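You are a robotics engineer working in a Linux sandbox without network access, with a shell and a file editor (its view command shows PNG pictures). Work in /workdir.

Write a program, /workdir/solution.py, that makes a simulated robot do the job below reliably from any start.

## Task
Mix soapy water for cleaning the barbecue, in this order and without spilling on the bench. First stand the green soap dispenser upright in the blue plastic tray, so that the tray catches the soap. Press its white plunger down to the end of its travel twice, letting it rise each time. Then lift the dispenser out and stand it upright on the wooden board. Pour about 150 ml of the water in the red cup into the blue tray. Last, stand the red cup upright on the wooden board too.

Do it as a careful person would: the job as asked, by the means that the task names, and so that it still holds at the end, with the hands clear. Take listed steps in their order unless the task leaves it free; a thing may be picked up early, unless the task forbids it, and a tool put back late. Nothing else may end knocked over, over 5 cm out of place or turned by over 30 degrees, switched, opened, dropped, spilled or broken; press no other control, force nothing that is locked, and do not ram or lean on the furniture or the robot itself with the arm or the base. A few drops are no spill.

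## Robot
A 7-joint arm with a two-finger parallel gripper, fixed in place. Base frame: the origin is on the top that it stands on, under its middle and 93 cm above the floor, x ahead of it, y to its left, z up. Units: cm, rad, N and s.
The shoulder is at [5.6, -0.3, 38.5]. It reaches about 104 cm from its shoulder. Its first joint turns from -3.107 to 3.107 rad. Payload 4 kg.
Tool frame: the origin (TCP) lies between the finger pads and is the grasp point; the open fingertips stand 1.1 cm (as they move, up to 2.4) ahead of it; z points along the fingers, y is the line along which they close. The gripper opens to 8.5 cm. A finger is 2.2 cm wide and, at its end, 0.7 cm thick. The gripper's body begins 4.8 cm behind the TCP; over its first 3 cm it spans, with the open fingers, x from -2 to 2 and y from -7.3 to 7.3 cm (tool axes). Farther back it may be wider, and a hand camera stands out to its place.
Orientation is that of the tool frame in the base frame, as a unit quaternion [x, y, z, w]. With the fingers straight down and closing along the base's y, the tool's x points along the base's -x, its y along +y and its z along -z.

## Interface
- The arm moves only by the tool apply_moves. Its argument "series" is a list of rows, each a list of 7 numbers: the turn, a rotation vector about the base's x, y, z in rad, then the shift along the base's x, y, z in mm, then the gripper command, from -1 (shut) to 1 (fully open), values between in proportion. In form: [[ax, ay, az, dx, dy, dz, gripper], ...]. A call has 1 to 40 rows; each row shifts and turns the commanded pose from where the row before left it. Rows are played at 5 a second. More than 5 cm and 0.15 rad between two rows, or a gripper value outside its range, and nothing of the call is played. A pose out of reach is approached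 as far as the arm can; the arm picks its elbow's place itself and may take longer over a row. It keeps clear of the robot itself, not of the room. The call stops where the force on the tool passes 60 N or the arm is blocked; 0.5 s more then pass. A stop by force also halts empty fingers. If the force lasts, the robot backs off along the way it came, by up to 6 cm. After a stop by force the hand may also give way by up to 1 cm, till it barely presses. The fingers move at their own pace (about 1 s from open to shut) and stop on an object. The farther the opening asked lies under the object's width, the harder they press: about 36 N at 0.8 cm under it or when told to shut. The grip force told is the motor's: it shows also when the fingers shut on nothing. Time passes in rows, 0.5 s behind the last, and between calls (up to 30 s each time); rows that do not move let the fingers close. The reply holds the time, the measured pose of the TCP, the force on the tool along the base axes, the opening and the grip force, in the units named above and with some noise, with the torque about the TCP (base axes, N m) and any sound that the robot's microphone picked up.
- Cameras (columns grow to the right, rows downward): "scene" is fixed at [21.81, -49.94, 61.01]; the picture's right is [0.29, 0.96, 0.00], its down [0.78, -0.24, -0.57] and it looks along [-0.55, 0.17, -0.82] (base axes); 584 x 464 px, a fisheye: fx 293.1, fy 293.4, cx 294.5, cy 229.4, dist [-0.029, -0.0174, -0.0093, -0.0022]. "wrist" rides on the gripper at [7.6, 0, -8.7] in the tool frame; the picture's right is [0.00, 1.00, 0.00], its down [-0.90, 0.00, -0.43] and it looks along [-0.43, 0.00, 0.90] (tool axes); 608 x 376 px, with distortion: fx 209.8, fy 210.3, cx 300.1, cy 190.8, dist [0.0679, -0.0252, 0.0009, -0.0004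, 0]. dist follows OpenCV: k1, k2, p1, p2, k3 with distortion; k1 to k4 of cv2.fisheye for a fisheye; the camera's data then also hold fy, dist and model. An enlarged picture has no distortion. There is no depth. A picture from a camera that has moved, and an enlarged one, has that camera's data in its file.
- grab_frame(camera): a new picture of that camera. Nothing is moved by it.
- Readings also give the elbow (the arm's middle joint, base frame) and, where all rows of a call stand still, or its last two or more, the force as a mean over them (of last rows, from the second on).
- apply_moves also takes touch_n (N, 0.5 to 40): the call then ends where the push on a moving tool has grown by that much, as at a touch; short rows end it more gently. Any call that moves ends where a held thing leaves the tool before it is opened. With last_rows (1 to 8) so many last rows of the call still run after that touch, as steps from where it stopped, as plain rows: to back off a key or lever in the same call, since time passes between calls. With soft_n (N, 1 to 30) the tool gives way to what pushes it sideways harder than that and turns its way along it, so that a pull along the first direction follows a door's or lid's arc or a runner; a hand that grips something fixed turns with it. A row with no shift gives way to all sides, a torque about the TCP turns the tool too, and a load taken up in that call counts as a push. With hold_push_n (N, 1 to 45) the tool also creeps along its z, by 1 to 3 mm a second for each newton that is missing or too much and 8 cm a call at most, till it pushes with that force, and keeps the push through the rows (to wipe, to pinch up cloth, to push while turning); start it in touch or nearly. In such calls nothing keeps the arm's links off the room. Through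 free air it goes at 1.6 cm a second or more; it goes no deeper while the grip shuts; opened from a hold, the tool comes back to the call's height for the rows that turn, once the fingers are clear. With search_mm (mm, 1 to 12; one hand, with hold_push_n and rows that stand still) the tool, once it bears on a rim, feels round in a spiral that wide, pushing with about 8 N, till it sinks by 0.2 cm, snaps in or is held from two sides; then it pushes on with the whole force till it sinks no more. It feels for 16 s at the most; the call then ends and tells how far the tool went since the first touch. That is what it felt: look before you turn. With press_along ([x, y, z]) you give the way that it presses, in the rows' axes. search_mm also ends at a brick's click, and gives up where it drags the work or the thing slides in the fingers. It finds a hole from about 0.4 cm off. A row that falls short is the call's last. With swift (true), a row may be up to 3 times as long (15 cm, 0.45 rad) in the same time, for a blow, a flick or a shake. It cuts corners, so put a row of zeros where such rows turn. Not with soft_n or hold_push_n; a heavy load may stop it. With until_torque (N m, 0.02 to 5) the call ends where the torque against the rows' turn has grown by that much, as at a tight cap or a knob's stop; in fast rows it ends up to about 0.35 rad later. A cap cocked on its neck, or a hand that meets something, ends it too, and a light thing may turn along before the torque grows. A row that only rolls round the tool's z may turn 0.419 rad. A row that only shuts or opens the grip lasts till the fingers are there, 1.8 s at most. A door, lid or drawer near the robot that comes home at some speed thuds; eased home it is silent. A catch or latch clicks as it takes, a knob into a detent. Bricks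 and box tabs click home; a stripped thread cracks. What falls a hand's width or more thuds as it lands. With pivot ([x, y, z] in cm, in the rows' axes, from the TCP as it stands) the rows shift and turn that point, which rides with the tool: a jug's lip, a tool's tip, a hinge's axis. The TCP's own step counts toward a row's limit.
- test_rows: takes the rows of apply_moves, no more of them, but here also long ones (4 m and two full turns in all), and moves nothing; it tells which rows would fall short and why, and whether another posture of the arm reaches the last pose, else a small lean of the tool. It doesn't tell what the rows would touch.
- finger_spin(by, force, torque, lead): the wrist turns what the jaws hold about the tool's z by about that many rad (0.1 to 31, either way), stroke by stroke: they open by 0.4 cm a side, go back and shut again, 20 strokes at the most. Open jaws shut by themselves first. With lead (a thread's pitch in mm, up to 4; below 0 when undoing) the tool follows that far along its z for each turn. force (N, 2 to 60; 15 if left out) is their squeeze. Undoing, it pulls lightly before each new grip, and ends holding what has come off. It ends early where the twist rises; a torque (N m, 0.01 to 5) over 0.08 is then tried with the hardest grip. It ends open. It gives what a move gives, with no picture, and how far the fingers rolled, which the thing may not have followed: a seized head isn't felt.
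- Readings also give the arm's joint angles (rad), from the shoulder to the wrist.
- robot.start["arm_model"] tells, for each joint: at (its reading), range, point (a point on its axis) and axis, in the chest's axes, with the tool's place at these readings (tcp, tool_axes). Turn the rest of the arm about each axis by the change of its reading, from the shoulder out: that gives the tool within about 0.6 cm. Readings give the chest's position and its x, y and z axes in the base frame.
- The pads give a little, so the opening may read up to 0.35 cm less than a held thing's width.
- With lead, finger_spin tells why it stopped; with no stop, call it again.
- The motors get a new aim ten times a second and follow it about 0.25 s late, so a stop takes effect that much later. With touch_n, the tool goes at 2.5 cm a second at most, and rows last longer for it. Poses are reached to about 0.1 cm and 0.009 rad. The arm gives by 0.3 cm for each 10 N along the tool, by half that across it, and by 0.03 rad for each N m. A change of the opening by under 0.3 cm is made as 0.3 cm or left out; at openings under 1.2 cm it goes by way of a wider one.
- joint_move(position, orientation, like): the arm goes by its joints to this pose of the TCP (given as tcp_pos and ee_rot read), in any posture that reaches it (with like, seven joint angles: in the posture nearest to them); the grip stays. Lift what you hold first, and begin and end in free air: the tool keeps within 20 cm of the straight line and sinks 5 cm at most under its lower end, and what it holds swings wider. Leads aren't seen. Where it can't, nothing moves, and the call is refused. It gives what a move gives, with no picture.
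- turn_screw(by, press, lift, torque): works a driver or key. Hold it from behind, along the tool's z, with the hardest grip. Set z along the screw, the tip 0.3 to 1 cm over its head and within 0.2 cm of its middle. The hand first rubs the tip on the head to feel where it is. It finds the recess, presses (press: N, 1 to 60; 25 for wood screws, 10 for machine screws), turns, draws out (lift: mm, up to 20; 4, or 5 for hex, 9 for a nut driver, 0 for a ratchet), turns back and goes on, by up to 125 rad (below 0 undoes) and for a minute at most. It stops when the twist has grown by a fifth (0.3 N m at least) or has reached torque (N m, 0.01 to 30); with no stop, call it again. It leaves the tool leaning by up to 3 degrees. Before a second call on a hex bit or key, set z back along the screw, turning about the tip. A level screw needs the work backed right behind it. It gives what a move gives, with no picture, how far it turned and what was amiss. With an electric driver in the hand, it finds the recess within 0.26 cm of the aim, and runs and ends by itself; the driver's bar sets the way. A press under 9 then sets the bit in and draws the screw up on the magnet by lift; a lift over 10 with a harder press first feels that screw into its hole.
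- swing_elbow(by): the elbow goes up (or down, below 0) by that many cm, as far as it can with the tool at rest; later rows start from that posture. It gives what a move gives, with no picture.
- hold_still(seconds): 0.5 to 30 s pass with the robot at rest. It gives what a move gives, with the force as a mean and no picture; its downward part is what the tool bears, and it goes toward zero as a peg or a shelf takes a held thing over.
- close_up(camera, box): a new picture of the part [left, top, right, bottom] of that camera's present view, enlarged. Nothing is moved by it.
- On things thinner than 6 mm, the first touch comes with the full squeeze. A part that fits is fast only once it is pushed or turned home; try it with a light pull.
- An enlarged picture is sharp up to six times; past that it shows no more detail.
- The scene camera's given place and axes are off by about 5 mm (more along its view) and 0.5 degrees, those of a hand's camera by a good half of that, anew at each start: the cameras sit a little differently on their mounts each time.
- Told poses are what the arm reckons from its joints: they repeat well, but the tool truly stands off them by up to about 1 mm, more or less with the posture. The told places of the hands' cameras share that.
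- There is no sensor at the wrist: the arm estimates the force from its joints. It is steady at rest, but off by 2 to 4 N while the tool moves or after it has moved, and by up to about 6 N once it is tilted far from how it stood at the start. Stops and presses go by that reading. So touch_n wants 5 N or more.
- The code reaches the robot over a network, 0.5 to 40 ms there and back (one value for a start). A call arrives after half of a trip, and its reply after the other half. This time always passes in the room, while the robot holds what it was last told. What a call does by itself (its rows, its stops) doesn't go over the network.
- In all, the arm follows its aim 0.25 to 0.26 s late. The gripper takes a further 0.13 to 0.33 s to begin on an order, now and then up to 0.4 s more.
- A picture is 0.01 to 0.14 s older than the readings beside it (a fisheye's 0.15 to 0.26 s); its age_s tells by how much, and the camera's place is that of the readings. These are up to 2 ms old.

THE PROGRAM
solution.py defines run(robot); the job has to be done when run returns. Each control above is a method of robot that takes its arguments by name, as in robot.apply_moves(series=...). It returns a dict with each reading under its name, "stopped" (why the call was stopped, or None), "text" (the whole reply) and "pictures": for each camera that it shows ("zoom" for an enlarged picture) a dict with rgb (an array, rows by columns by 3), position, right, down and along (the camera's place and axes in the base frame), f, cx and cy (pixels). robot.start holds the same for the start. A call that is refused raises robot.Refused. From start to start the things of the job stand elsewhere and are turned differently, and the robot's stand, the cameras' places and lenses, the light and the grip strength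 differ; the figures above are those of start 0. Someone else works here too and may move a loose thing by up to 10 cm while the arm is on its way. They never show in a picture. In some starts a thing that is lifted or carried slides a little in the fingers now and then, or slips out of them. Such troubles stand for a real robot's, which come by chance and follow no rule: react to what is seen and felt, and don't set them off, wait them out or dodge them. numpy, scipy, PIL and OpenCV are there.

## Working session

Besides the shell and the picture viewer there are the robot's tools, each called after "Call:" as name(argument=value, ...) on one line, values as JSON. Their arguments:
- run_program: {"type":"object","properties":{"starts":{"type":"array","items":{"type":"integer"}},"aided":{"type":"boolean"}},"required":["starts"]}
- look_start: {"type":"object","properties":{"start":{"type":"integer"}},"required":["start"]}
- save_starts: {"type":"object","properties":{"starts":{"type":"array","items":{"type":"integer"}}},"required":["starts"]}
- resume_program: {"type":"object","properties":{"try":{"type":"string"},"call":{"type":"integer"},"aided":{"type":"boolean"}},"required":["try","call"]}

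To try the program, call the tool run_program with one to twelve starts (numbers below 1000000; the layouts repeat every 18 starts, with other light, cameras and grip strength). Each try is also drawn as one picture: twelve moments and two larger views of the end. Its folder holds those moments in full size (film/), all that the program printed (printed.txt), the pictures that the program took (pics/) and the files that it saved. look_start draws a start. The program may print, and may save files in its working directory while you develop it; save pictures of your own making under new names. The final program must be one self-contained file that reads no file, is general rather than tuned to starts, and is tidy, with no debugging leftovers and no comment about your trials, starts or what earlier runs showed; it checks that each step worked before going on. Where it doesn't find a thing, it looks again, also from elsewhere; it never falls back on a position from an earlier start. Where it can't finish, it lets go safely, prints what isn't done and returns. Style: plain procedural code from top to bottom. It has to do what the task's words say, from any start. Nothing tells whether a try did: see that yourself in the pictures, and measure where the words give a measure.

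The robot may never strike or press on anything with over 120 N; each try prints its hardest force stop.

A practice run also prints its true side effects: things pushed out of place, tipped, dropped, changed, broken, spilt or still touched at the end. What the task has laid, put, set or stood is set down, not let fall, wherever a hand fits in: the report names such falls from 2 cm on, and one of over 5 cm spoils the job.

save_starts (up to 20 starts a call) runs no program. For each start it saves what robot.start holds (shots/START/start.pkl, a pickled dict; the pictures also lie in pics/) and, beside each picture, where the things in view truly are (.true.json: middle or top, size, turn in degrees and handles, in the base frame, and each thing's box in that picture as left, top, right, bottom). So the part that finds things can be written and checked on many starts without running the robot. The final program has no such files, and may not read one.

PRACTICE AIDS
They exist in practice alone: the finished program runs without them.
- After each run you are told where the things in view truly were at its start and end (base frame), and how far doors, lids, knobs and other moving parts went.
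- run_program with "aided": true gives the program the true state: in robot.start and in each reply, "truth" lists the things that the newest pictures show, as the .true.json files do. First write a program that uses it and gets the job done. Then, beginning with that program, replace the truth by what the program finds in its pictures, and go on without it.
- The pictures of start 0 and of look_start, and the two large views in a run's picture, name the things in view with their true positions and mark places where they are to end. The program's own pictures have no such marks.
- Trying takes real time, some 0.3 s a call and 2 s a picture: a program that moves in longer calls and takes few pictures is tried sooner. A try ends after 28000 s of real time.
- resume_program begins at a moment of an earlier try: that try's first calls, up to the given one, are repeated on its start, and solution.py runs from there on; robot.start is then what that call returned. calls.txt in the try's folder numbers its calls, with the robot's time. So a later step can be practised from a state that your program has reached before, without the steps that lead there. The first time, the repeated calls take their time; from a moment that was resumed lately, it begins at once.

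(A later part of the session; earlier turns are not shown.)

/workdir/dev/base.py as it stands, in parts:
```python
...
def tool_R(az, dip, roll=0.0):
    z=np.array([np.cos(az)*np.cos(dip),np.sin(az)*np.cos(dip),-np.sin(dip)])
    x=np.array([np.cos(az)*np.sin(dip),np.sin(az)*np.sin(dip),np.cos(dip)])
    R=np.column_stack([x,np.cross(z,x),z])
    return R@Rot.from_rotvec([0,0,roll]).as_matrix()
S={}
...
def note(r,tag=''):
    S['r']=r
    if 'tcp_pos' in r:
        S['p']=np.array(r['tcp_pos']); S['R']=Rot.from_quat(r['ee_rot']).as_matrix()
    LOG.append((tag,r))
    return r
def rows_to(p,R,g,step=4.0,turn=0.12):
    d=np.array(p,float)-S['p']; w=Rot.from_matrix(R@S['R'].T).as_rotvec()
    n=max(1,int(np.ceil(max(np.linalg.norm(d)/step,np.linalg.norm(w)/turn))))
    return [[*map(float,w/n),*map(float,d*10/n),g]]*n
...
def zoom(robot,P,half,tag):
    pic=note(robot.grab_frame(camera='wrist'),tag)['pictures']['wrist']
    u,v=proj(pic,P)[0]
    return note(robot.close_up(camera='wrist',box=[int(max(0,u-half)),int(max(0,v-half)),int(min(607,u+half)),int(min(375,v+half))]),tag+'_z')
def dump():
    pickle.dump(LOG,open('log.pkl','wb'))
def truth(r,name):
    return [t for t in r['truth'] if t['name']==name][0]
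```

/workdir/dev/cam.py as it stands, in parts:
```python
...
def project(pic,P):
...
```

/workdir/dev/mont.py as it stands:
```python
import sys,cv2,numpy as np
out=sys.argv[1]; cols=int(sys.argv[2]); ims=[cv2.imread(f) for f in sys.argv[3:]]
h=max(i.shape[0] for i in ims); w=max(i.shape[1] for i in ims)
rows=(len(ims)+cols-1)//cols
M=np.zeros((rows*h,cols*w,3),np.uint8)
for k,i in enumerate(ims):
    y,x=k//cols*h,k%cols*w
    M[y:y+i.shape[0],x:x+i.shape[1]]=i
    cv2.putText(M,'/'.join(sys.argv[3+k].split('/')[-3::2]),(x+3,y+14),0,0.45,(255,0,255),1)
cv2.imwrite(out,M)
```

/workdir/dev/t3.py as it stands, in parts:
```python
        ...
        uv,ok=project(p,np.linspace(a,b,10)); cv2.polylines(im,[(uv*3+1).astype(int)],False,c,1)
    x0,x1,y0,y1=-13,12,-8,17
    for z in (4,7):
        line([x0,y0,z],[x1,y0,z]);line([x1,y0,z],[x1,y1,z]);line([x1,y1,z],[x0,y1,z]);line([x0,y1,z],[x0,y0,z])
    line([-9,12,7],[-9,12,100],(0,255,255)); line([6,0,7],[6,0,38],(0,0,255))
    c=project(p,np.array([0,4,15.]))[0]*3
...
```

View /workdir/pics/m.png

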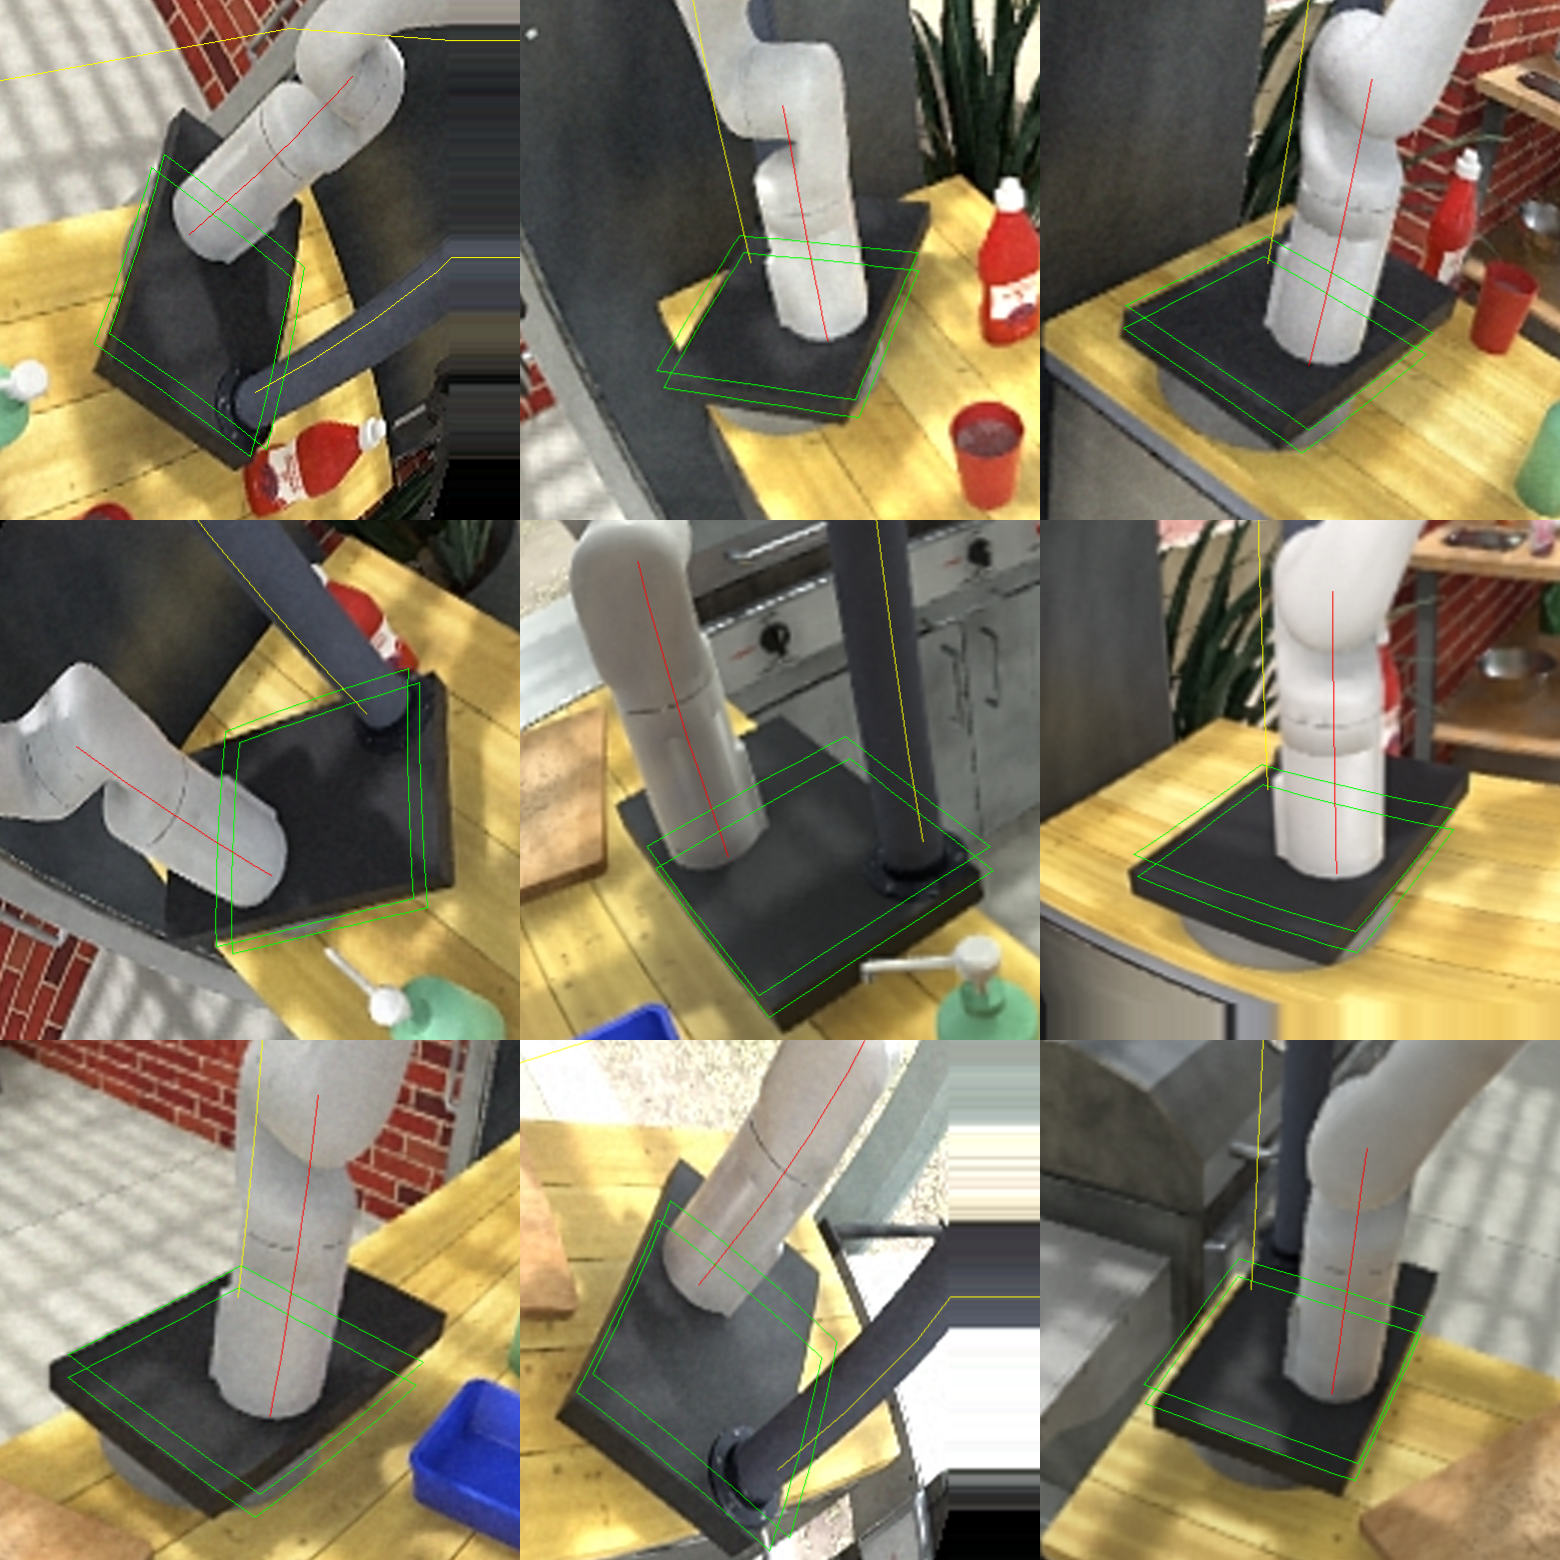

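```bash
cd /workdir/dev; sed -i 's/x0,x1,y0,y1=-13,12,-8,17/x0,x1,y0,y1=-11,11,-16,16/; s/for z in (4,7)/for z in (7,10)/; s/\[-9,12,7\],\[-9,12,100\]/[-7,13,10],[-7,13,40]/' t3.py; python3 t3.py >/dev/null; python3 -c "
import cv2; i=cv2.imread('../pics/m.png'); cv2.imwrite('../pics/m.png',cv2.resize(i[:1040],None,fx=.8,fy=.8))"
cat > t4.py <<'E'
from cam import *
np.set_printoptions(precision=2,suppress=True,linewidth=200)
L=pickle.load(open('../runs/004_start17/log.pkl','rb'))
Z={}
for t,r in L:
    if 'zoom' in r.get('pictures',{}): Z.setdefault(t,r['pictures']['zoom'])
def ring(c,r,z): 
    a=np.linspace(0,2*np.pi,100); return np.stack([c[0]+r*np.cos(a),c[1]+r*np.sin(a),z+0*a],-1)
ims=[]
for t,c,prof in [('disp_z',(90.1,2.2),[(3.8,0.5),(3.8,9.5),(1.6,11.8),(1.6,13.2),(1.75,16),(1.75,17.6)]),('disp2_z',(90.1,2.2),[(3.8,0.5),(3.8,9.5),(1.6,11.8),(1.6,13.2),(1.75,16),(1.75,17.6)]),('cup_z',(95.5,-13.7),[(2.9,0),(3.7,10)]),('cup2_z',(95.5,-13.7),[(2.9,0),(3.7,10),(3.3,7.3),(2.7,0.4)])]:
    p=Z[t]; im=cv2.resize(p['rgb'][:,:,::-1],None,fx=2,fy=2,interpolation=cv2.INTER_CUBIC)
    for r,z in prof:
        uv,_=project(p,ring(c,r,z)); cv2.polylines(im,[((uv*2+.5)*16).astype(int)],False,(255,0,255),1,cv2.LINE_AA,4)
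    ims.append(im[:,350:850])
cv2.imwrite('../pics/m2.png',np.hstack(ims))
E
python3 t4.py
```

```text
(no output)
```

View /workdir/pics/m.png

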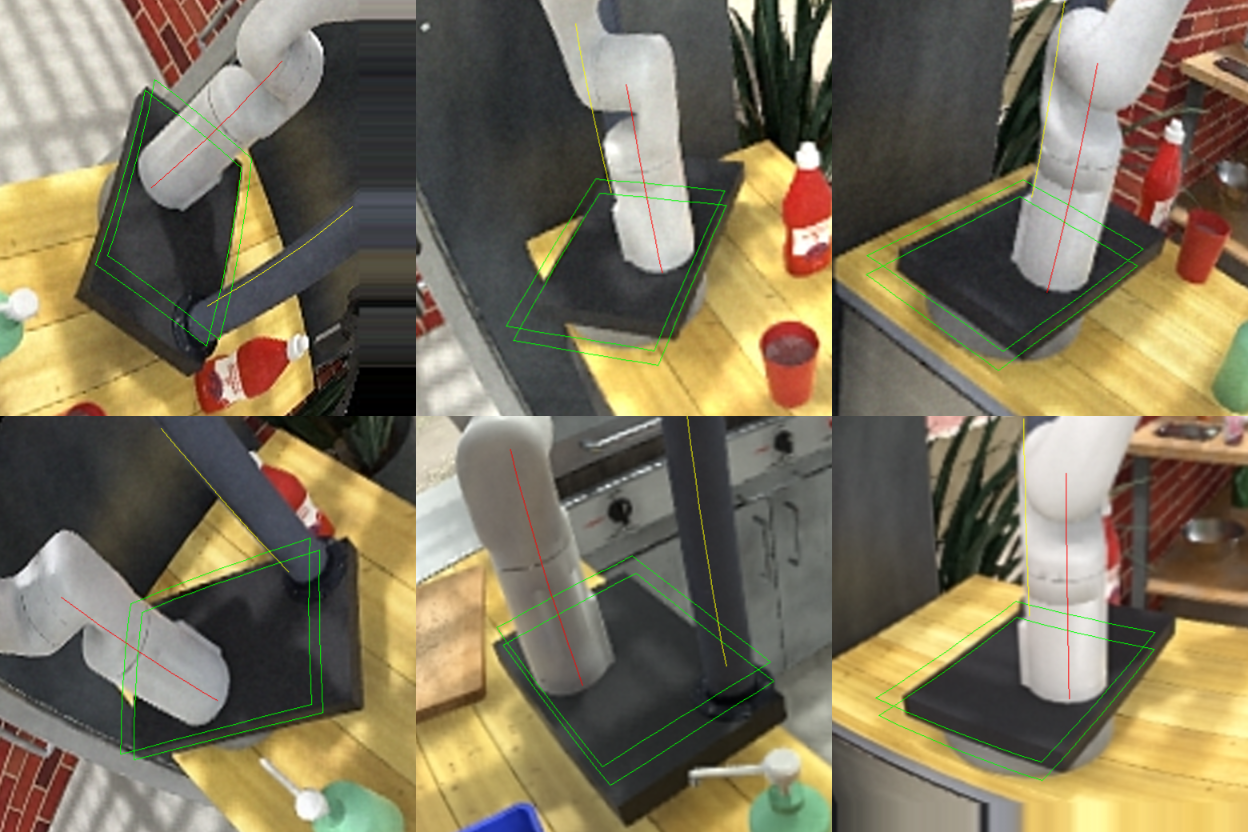

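View /workdir/pics/m2.png

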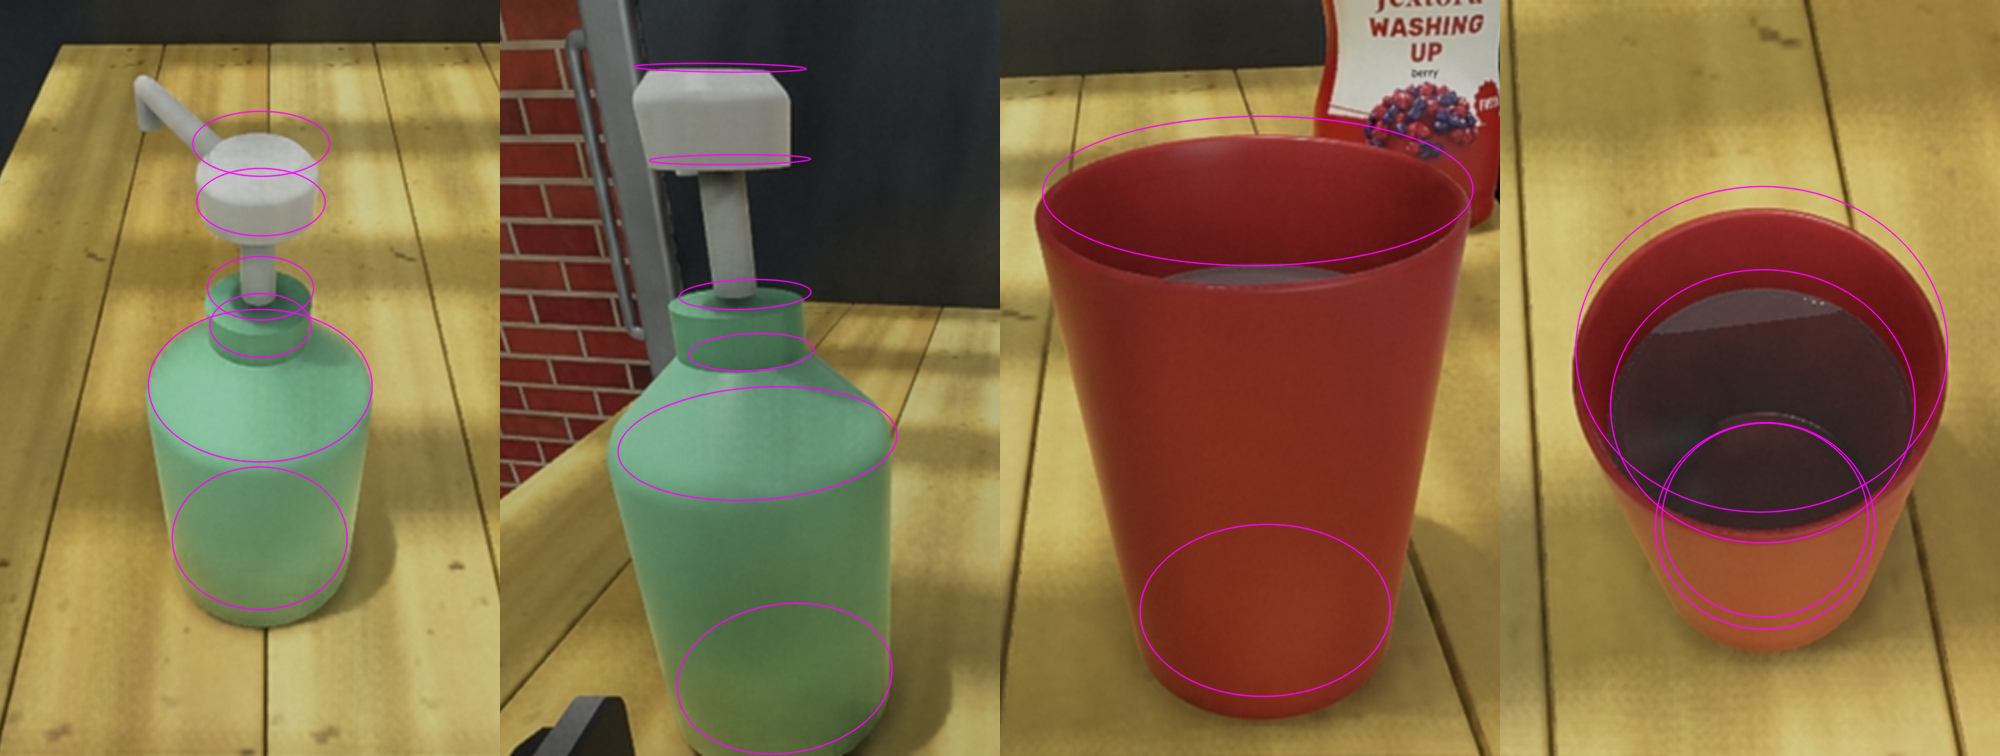

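```bash
cd /workdir; cat dev/base.py > solution.py; cat >> solution.py <<'E'
def rel(r,name,tag):
    t=truth(r,name); print('  ',tag,r['clock'],'rel',np.round(np.array(t['centre'])-r['tcp_pos'],2),'tilt',t['tilt'],'yaw',t['yaw'],'w',r['width'],r['grip_force'],r['wrist_force'],r['stopped'])
    return t
def mv(robot,p,R,g=1,step=4.0,turn=0.12,**k):
    rows=rows_to(p,R,g,step,turn)
    for i in range(0,len(rows),40):
        r=note(robot.apply_moves(series=rows[i:i+40],**k),'move')
    return r
def run(robot):
    note(robot.start,'start'); DN='dish soap dispenser'; CN='plastic cup'
    rad=np.radians
    r=note(robot.joint_move(position=[55,0,35],orientation=Rot.from_matrix(tool_R(0,rad(40))).as_quat().tolist(),like=[0,0.2,0,2.3,0,-0.2,0]),'jm'); print(r['joint angles'],r['clock'])
    r=mv(robot,[72,0,25],tool_R(0,rad(30)))
    r=note(robot.grab_frame(camera='wrist'))
    D=np.array(truth(r,DN)['centre']); C=np.array(truth(r,CN)['centre']); T=np.array(truth(r,'blue plastic tray')['centre'])
    R=tool_R(0,rad(20))
    mv(robot,[D[0]-10,D[1],15],R); r=mv(robot,[D[0],D[1],13.2],R,step=1.5)
    r=note(robot.apply_moves(series=[[0,0,0,0,0,0,-1]]*3)); rel(r,DN,'neck')
    for p in ([D[0],D[1],14.2],[D[0],D[1],16],[D[0],D[1],21],[80,5,22],[70,8,22],[80,5,22],[90,0,22],[80,5,22],[70,8,22]):
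        r=mv(robot,p,R,g=-1,step=2); t=rel(r,DN,'carry')
    R2=tool_R(rad(-29),rad(20))
    r=mv(robot,[T[0]+20,T[1],22],R2,g=-1,step=2); t=rel(r,DN,'carry')
    r=mv(robot,[T[0]+12,T[1]-18,22],R2,g=-1,step=2); t=rel(r,DN,'carry')
    r=mv(robot,[T[0]-3,T[1],22],tool_R(rad(-29),rad(20)),g=-1,step=2); t=rel(r,DN,'carry'); print(r['joint angles'],r['tcp_pos'])
    r=note(robot.grab_frame(camera='wrist'))
    r=mv(robot,S['p']-[0,0,t['foot_top_z'][0]-1.2],S['R'],g=-1,step=2); t=rel(r,DN,'low')
    r=mv(robot,S['p']-[0,0,2],S['R'],g=-1,step=0.2,touch_n=6); t=rel(r,DN,'down'); print(t)
    r=note(robot.apply_moves(series=[[0,0,0,0,0,0,1]]*3)); t=rel(r,DN,'open'); print(t)
    D=np.array(t['centre']); R=S['R']
    mv(robot,S['p']-R[:,2]*7,R); mv(robot,S['p']+[0,0,8],R,g=-1)
    R=tool_R(rad(-20),rad(70)); tip=R[:,2]*2.3
    r=mv(robot,np.r_[D[:2],22]-tip,R,g=-1)
    r=note(robot.grab_frame(camera='wrist'))
    r=mv(robot,np.r_[D[:2],18.8]-tip,R,g=-1)
    for i in range(14):
        r=note(robot.apply_moves(series=[[0,0,0,0,0,-2,-1]]))
        print('press',r['tcp_pos'],r['wrist_force'],truth(r,'dish soap pump')['now'],truth(r,DN)['tilt'],r['text'].split('chest axes')[1][60:200].split('truth')[0])
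        if r['wrist_force'][2]>32: break
    r=note(robot.grab_frame(camera='wrist'))
    r=mv(robot,np.r_[D[:2],22]-tip,R,g=-1); print(truth(r,'dish soap pump'))
    r=mv(robot,np.r_[D[:2],30]-tip,R,g=1)
    r=zoom(robot,np.r_[D[:2],0]+[6,0,0],60,'soap')
    R=tool_R(rad(-8),rad(25))
    mv(robot,[75,-10,28],R)
    r=note(robot.grab_frame(camera='wrist')); C=np.array(truth(r,CN)['centre'])
    mv(robot,np.r_[C[:2],7]-R[:,2]*9,R); mv(robot,np.r_[C[:2],7],R,step=1.5)
    r=note(robot.apply_moves(series=[[0,0,0,0,0,0,-1]]*3)); rel(r,CN,'cup')
    r=zoom(robot,C+[0,0,3],130,'cup_held')
    for p in ([C[0],C[1],8],[C[0],C[1],10],[C[0],C[1],15],[80,-12,16],[70,-12,16],[80,-12,16],[90,-12,16],[80,-12,16],[70,-12,16]):
        r=mv(robot,p,R,g=-1,step=2); t=rel(r,CN,'carry')
    R=tool_R(rad(60),rad(25))
    r=mv(robot,[T[0]+4,T[1]-4,17],R,g=-1,step=2); t=rel(r,CN,'carry'); print(r['joint angles'])
    r=zoom(robot,np.array(t['centre'])+[0,0,3],130,'cup_held')
    for a in (30,50,60,70):
        r=mv(robot,[T[0]+4,T[1]-4,17-a/20],tool_R(rad(60),rad(25+a)),g=-1,turn=0.04); t=rel(r,CN,'pour %d'%a)
        r=note(robot.grab_frame(camera='wrist'))
    r=note(robot.hold_still(seconds=3)); t=rel(r,CN,'pour')
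    r=note(robot.grab_frame(camera='wrist'))
    r=mv(robot,[T[0]+4,T[1]-4,17],R,g=-1,step=2); t=rel(r,CN,'back')
    r=zoom(robot,np.array(t['centre'])+[0,0,3],130,'cup_held')
    dump()
E
```

```text
(no output)
```

Call:
run_program(starts=[17,35], aided=true)

```text
start 17: the program ran to its end; ended at 103 s after 78 calls; force stops 0; side effects: soap pump was pressed out of turn; beaker is still touched; picture: runs/005_start17/film.png
truly, at the start (base frame, cm): dish soap dispenser middle [90.1, 2.2, 6.6], turned 119.0 degrees; blue plastic tray middle [55.3, 10.4, 2.8], turned -179.0 degrees; dish soap pump middle [91.2, 2.8, 16.5], slid to -0.0 (shut 0.0, open 1.3); wooden board middle [27.8, -10.5, 1.1], turned -80.0 degrees; plastic cup middle [95.5, -13.7, 5.0], turned 130.0 degrees
truly, at the end (base frame, cm): dish soap dispenser middle [52.5, 11.2, 7.0], turned 101.0 degrees; blue plastic tray middle [55.3, 10.4, 2.8], turned -179.0 degrees; dish soap pump middle [53.8, 11.4, 16.9], slid to -0.0 (shut 0.0, open 1.3); wooden board middle [27.8, -10.5, 1.1], turned -80.0 degrees; plastic cup middle [59.3, 6.5, 15.0], turned -170.0 degrees
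truly, parts that move: dish soap pump slides from 0 (shut) to 13 (open) mm: -0 at the start, -0 to 13 on the way, -0 at the end
.68] [0.2, 1.6, -0.8] -0.0 0 
press [51.69, 10.54, 20.5] [0.1, 1.4, -1.2] 0.09 0 
press [51.68, 10.52, 20.38] [-0.1, 1.4, 1.4] 0.22 0 
press [51.68, 10.53, 20.23] [-0.1, 1.6, 2.1] 0.34 0 
press [51.68, 10.55, 20.12] [-0.4, 1.4, 3.2] 0.47 0 
press [51.7, 10.59, 19.93] [-1.0, 1.4, 4.4] 0.65 0 
press [51.74, 10.58, 19.82] [-1.0, 1.3, 7.0] 0.75 0 
press [51.73, 10.58, 19.67] [-2.3, 0.2, 7.2] 0.89 0 
press [51.75, 10.6, 19.54] [-2.5, 0.7, 8.6] 1.02 0 
press [51.7, 10.57, 19.45] [-1.4, 0.4, 9.2] 1.12 0 
press [51.76, 10.59, 19.29] [-2.1, 0.2, 11.0] 1.28 0 
press [51.74, 10.59, 19.27] [-1.2, 0.8, 14.2] 1.3 0 , 1.0]]
press [51.74, 10.61, 19.26] [-1.8, 0.5, 18.6] 1.3 0 , 1.0]]
press [51.76, 10.62, 19.25] [-2.7, -0.1, 22.6] 1.3 0 , 1.0]]
{'name': 'dish soap pump', 'centre': [53.7, 10.3, 16.9], 'handles': [[52.5, 10.4, 18.0]], 'moves': 'slides', 'axis': [0.0, 0.0, -1.0], 'now': -0.0, 'shut_open': [0.0, 1.3]}
   cup 67.8 rel [ 0.01  0.03 -2.02] tilt 0 yaw 130.0 w 7.04 25.3 [-0.4, -2.1, -2.6] None
   carry 68.6 rel [ 0.   -0.06 -2.04] tilt 0 yaw 129.0 w 7.04 25.9 [-0.2, -2.6, -5.4] None
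   carry 69.5 rel [ 0.05 -0.02 -1.99] tilt 0 yaw 130.0 w 7.04 25.8 [0.5, -1.2, -4.5] None
   carry 70.7 rel [-0.04 -0.02 -1.95] tilt 0 yaw 130.0 w 7.04 25.6 [0.5, -2.3, -5.5] None
   carry 73.6 rel [ 0.05 -0.03 -1.96] tilt 1 yaw 127.0 w 7.0 25.2 [1.0, -3.7, -4.3] None
   carry 75.3 rel [ 0.15 -0.03 -1.98] tilt 1 yaw 127.0 w 7.0 24.7 [0.8, -0.9, -6.2] None
   carry 77.2 rel [ 0.2  -0.07 -1.97] tilt 2 yaw 124.0 w 6.92 22.9 [0.3, -1.8, -6.0] None
   carry 79.4 rel [ 0.2  -0.09 -2.  ] tilt 3 yaw 124.0 w 6.92 22.7 [1.4, -2.4, -7.0] None
   carry 81.7 rel [ 0.23 -0.09 -1.97] tilt 2 yaw 124.0 w 6.92 23.0 [0.8, -2.3, -6.2] None
   carry 83.4 rel [ 0.22 -0.11 -2.03] tilt 2 yaw 123.0 w 6.92 23.2 [2.4, -3.6, -5.0] None
   carry 86.1 rel [ 0.18  0.19 -1.93] tilt 3 yaw -170.0 w 6.88 22.1 [5.3, -4.3, -3.0] None
[-1.143, 1.635, -1.318, 1.855, 0.801, 0.365, 1.012]
   pour 30 89.5 rel [-0.4  -0.72 -1.79] tilt 33 yaw -175.0 w 6.88 21.8 [3.2, -0.7, -3.3] None
   pour 50 92.6 rel [-0.71 -1.21 -1.35] tilt 53 yaw 176.0 w 6.88 22.3 [0.8, -0.4, -2.4] None
   pour 60 94.1 rel [-0.79 -1.33 -1.17] tilt 63 yaw 171.0 w 6.88 21.0 [0.8, 1.0, 1.8] None
   pour 70 95.6 rel [-0.87 -1.53 -0.86] tilt 73 yaw 164.0 w 6.88 21.1 [1.8, 0.5, 0.2] None
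   pour 99.2 rel [-0.88 -1.46 -0.87] tilt 73 yaw 164.0 w 6.88 21.1 [1.4, 1.2, 0.0] None
   back 102.7 rel [ 0.1   0.11 -1.96] tilt 3 yaw -170.0 w 6.88 21.0 [3.5, -3.3, -2.3] None

start 35: the program ran to its end; ended at 101 s after 78 calls; force stops 0; side effects: soap pump was pressed out of turn; beaker is still touched; picture: runs/005_start35/film.png
truly, at the start (base frame, cm): dish soap dispenser middle [90.1, 2.2, 6.6], turned 119.0 degrees; blue plastic tray middle [55.3, 10.4, 2.8], turned -179.0 degrees; dish soap pump middle [91.2, 2.8, 16.5], slid to -0.0 (shut 0.0, open 1.3); wooden board middle [27.8, -10.5, 1.1], turned -80.0 degrees; plastic cup middle [95.5, -13.7, 5.0], turned 130.0 degrees
truly, at the end (base frame, cm): dish soap dispenser middle [52.5, 10.9, 7.0], turned 99.0 degrees; blue plastic tray middle [55.3, 10.4, 2.8], turned -179.0 degrees; dish soap pump middle [53.7, 11.1, 16.9], slid to -0.0 (shut 0.0, open 1.3); wooden board middle [27.8, -10.5, 1.1], turned -80.0 degrees; plastic cup middle [59.2, 6.6, 14.8], turned -162.0 degrees
truly, parts that move: dish soap pump slides from 0 (shut) to 13 (open) mm: -0 at the start, -0 to 13 on the way, -0 at the end
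7, 20.67] [1.1, 0.1, 0.5] -0.0 0 
press [51.65, 10.64, 20.55] [1.4, -0.4, 1.5] 0.08 0 
press [51.64, 10.65, 20.39] [1.6, 0.0, 2.3] 0.21 0 
press [51.62, 10.65, 20.23] [1.2, 0.3, 3.7] 0.37 0 
press [51.63, 10.65, 20.11] [1.3, 0.5, 5.0] 0.49 0 
press [51.65, 10.65, 19.96] [0.6, -0.1, 6.5] 0.64 0 
press [51.68, 10.69, 19.84] [0.2, -0.2, 7.5] 0.75 0 
press [51.64, 10.65, 19.69] [0.6, -0.5, 8.4] 0.88 0 
press [51.65, 10.68, 19.57] [0.3, -0.9, 9.5] 1.03 0 
press [51.63, 10.69, 19.43] [0.4, -1.4, 10.6] 1.14 0 
press [51.65, 10.7, 19.27] [-0.8, -1.4, 12.6] 1.3 0 
press [51.67, 10.72, 19.26] [-2.1, -1.8, 17.1] 1.3 0 , 1.0]]
press [51.68, 10.73, 19.26] [-3.0, -2.3, 20.0] 1.3 0 , 1.0]]
press [51.73, 10.72, 19.27] [-4.2, -1.6, 22.9] 1.3 0 , 1.0]]
{'name': 'dish soap pump', 'centre': [53.6, 10.5, 16.9], 'handles': [[52.4, 10.5, 18.0]], 'moves': 'slides', 'axis': [0.0, 0.0, -1.0], 'now': -0.0, 'shut_open': [0.0, 1.3]}
   cup 69.3 rel [ 0.07  0.09 -2.07] tilt 0 yaw 130.0 w 7.03 34.5 [0.9, 1.0, -2.5] None
   carry 70.2 rel [ 0.15  0.09 -2.09] tilt 0 yaw 130.0 w 7.03 35.0 [0.3, -0.5, -5.4] None
   carry 71.1 rel [ 0.11  0.13 -2.11] tilt 1 yaw 130.0 w 7.03 34.2 [1.3, 0.3, -6.0] None
   carry 72.3 rel [ 0.05  0.07 -2.04] tilt 0 yaw 130.0 w 7.03 34.7 [0.1, -0.2, -4.2] None
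   carry 74.4 rel [ 0.13  0.1  -2.06] tilt 0 yaw 130.0 w 7.03 34.0 [1.2, 0.6, -5.3] None
   carry 76.1 rel [ 0.13  0.03 -2.09] tilt 0 yaw 130.0 w 7.03 34.5 [0.3, 0.7, -4.2] None
   carry 77.8 rel [ 0.07  0.09 -2.12] tilt 0 yaw 130.0 w 7.03 34.3 [0.6, 0.4, -4.0] None
   carry 79.5 rel [ 0.16  0.06 -2.05] tilt 1 yaw 130.0 w 7.03 34.6 [-0.6, 0.6, -4.9] None
   carry 81.0 rel [ 0.13  0.05 -2.05] tilt 0 yaw 130.0 w 7.03 34.6 [0.4, 0.2, -4.9] None
   carry 82.5 rel [ 0.13  0.04 -2.04] tilt 1 yaw 130.0 w 7.03 34.2 [1.0, 0.2, -4.7] None
   carry 85.3 rel [ 0.03  0.16 -2.1 ] tilt 0 yaw -162.0 w 7.03 34.6 [0.5, 2.4, -6.2] None
[-1.138, 1.618, -1.299, 1.862, 0.766, 0.337, 1.031]
   pour 30 88.6 rel [-0.45 -0.73 -1.83] tilt 30 yaw -166.0 w 7.03 34.2 [2.0, 1.4, -2.9] None
   pour 50 90.9 rel [-0.8  -1.3  -1.44] tilt 50 yaw -174.0 w 7.03 34.3 [0.1, 1.8, -1.9] None
   pour 60 92.5 rel [-0.94 -1.4  -1.16] tilt 60 yaw 179.0 w 7.03 34.1 [1.9, 0.2, -1.4] None
   pour 70 94.0 rel [-0.96 -1.6  -0.82] tilt 70 yaw 171.0 w 7.03 33.8 [1.9, -0.2, 0.8] None
   pour 97.5 rel [-0.97 -1.57 -0.84] tilt 69 yaw 171.0 w 7.03 33.7 [1.9, -0.3, 0.9] None
   back 101.0 rel [ 0.02  0.12 -2.03] tilt 1 yaw -162.0 w 7.03 33.4 [1.0, 2.0, -3.6] None
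```

```bash
cd /workdir; head -26 runs/005_start17/printed.txt | cut -c1-220; head -20 runs/005_start35/printed.txt | cut -c1-220; ls runs/005_start17/pics/*.png; python3 dev/mont.py pics/m.png 3 $(ls runs/005_start17/pics/*.png | tail -n +4 | grep -v -e xxx | tail -15)
```

```text
[0.037, 0.154, 0.042, 2.347, 0.024, -0.23, -0.024] 6.1
   neck 13.1 rel [ 0.06  0.04 -6.69] tilt 0 yaw 119.0 w 3.12 25.1 [0.2, -2.8, -0.9] None
   carry 13.8 rel [-0.03  0.04 -6.74] tilt 1 yaw 119.0 w 3.12 26.1 [1.5, -3.3, -8.2] None
   carry 14.7 rel [ 0.03  0.   -6.69] tilt 0 yaw 119.0 w 3.12 25.4 [0.9, -2.8, -7.8] None
   carry 16.6 rel [ 0.02 -0.01 -6.66] tilt 0 yaw 119.0 w 3.12 25.5 [0.0, -3.8, -6.4] None
   carry 18.4 rel [ 0.    0.   -6.66] tilt 0 yaw 120.0 w 3.12 25.4 [1.5, -3.5, -8.2] None
   carry 20.3 rel [ 0.02  0.02 -6.69] tilt 0 yaw 119.0 w 3.12 25.2 [1.5, -2.5, -7.4] None
   carry 22.0 rel [ 0.05  0.06 -6.66] tilt 0 yaw 119.0 w 3.12 25.3 [1.8, -2.6, -7.3] None
   carry 23.7 rel [ 0.05  0.04 -7.4 ] tilt 0 yaw 117.0 w 3.12 25.6 [1.5, -1.8, -8.2] None
   carry 25.6 rel [ 0.09  0.02 -7.35] tilt 0 yaw 117.0 w 3.12 24.9 [1.9, -3.7, -7.0] None
   carry 27.4 rel [ 0.06  0.05 -7.32] tilt 0 yaw 117.0 w 3.12 25.5 [2.0, -4.0, -6.8] None
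   carry 29.0 rel [ 0.01  0.01 -7.44] tilt 0 yaw 88.0 w 3.12 25.3 [-0.5, -2.4, -9.2] None
   carry 31.7 rel [ 0.07  0.01 -7.42] tilt 0 yaw 88.0 w 3.12 25.1 [-0.1, -2.4, -7.4] None
   carry 34.6 rel [ 0.02  0.04 -7.77] tilt 0 yaw 88.0 w 3.12 25.4 [-0.7, -2.2, -8.4] None
[0.74, 0.939, -0.164, 2.262, -1.339, -1.368, -0.021] [52.28, 10.36, 21.97]
   low 35.9 rel [ 0.   -0.05 -7.72] tilt 0 yaw 88.0 w 3.12 25.5 [-0.1, -1.7, -6.9] None
   down 37.9 rel [ 0.02 -0.02 -7.75] tilt 0 yaw 88.0 w 3.12 25.0 [-1.2, -2.8, -5.5] stopped in row 7: the force on the tool changed by as much as was asked; the commanded pose now lies on the row's line, as far along as 
{'name': 'dish soap dispenser', 'centre': [52.4, 10.3, 7.0], 'size': [7.6, 7.6, 13.2], 'yaw': 88.0, 'tilt': 0, 'foot_top_z': [0.4, 13.6]}
   open 39.8 rel [ 0.05 -0.04 -7.73] tilt 0 yaw 88.0 w 8.52 0.1 [-1.6, -3.1, -2.6] None
{'name': 'dish soap dispenser', 'centre': [52.4, 10.3, 7.0], 'size': [7.6, 7.6, 13.2], 'yaw': 88.0, 'tilt': 0, 'foot_top_z': [0.4, 13.6]}
press [51.63, 10.53, 20.68] [0.2, 1.6, -0.8] -0.0 0 
press [51.69, 10.54, 20.5] [0.1, 1.4, -1.2] 0.09 0 
press [51.68, 10.52, 20.38] [-0.1, 1.4, 1.4] 0.22 0 
press [51.68, 10.53, 20.23] [-0.1, 1.6, 2.1] 0.34 0 
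press [51.68, 10.55, 20.12] [-0.4, 1.4, 3.2] 0.47 0 
press [51.7, 10.59, 19.93] [-1.0, 1.4, 4.4] 0.65 0 
[0.009, 0.152, 0.014, 2.346, 0.023, -0.229, -0.023] 8.0
   neck 15.0 rel [-0.01 -0.02 -6.73] tilt 0 yaw 119.0 w 3.13 34.6 [0.0, 0.0, -0.3] None
   carry 15.7 rel [-0.01  0.01 -6.69] tilt 1 yaw 120.0 w 3.13 35.1 [0.8, 1.3, -7.4] None
   carry 16.6 rel [-0.03  0.07 -6.68] tilt 0 yaw 120.0 w 3.13 34.4 [0.2, 0.3, -7.5] None
   carry 18.5 rel [-0.01  0.03 -6.71] tilt 0 yaw 120.0 w 3.13 34.3 [0.7, 0.1, -8.6] None
   carry 20.9 rel [-0.01  0.11 -6.69] tilt 1 yaw 119.0 w 3.13 34.3 [0.5, 0.6, -7.6] None
   carry 22.7 rel [ 0.02 -0.02 -6.72] tilt 0 yaw 120.0 w 3.13 34.3 [1.8, 1.1, -7.4] None
   carry 25.1 rel [-0.04  0.03 -6.66] tilt 0 yaw 120.0 w 3.13 34.7 [0.3, 1.0, -7.7] None
   carry 27.6 rel [-0.07  0.04 -6.74] tilt 0 yaw 120.0 w 3.13 34.4 [0.2, -0.1, -8.1] None
   carry 30.1 rel [ 0.02  0.05 -6.69] tilt 0 yaw 120.0 w 3.13 34.4 [0.7, 0.8, -6.6] None
   carry 31.8 rel [-0.04  0.02 -6.75] tilt 0 yaw 119.0 w 3.13 35.0 [0.8, 0.6, -7.1] None
   carry 33.3 rel [-0.05  0.01 -6.72] tilt 0 yaw 91.0 w 3.13 34.6 [-0.1, 0.4, -6.3] None
   carry 35.8 rel [-0.01 -0.01 -6.68] tilt 0 yaw 91.0 w 3.13 35.0 [-0.3, 0.6, -8.0] None
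   carry 38.7 rel [-0.03  0.02 -6.67] tilt 0 yaw 91.0 w 3.13 34.6 [0.3, -0.5, -7.2] None
[0.738, 0.934, -0.164, 2.258, -1.342, -1.361, -0.016] [52.33, 10.38, 21.97]
   low 40.1 rel [-0.11 -0.01 -6.73] tilt 1 yaw 91.0 w 3.13 34.8 [0.3, -0.6, -7.2] None
   down 42.0 rel [-0.03  0.   -6.73] tilt 0 yaw 91.0 w 3.13 34.6 [0.4, 0.1, -6.2] stopped in row 7: the force on the tool changed by as much as was asked; the commanded pose now lies on the row's line, as far along as th
{'name': 'dish soap dispenser', 'centre': [52.3, 10.4, 7.0], 'size': [7.6, 7.6, 13.2], 'yaw': 91.0, 'tilt': 0, 'foot_top_z': [0.4, 13.7]}
   open 43.9 rel [-0.06  0.   -6.73] tilt 0 yaw 91.0 w 8.53 0.1 [0.1, 0.0, -2.5] None
{'name': 'dish soap dispenser', 'centre': [52.3, 10.4, 7.0], 'size': [7.6, 7.6, 13.2], 'yaw': 91.0, 'tilt': 0, 'foot_top_z': [0.4, 13.6]}
runs/005_start17/pics/000_scene.png
runs/005_start17/pics/000_wrist.png
runs/005_start17/pics/004_wrist.png
runs/005_start17/pics/025_wrist.png
runs/005_start17/pics/034_wrist.png
runs/005_start17/pics/052_wrist.png
runs/005_start17/pics/055_wrist.png
runs/005_start17/pics/056_zoom.png
runs/005_start17/pics/059_wrist.png
runs/005_start17/pics/064_wrist.png
runs/005_start17/pics/065_zoom.png
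runs/005_start17/pics/079_wrist.png
runs/005_start17/pics/080_zoom.png
runs/005_start17/pics/082_wrist.png
runs/005_start17/pics/085_wrist.png
runs/005_start17/pics/087_wrist.png
runs/005_start17/pics/089_wrist.png
runs/005_start17/pics/092_wrist.png
runs/005_start17/pics/094_wrist.png
runs/005_start17/pics/095_zoom.png
```

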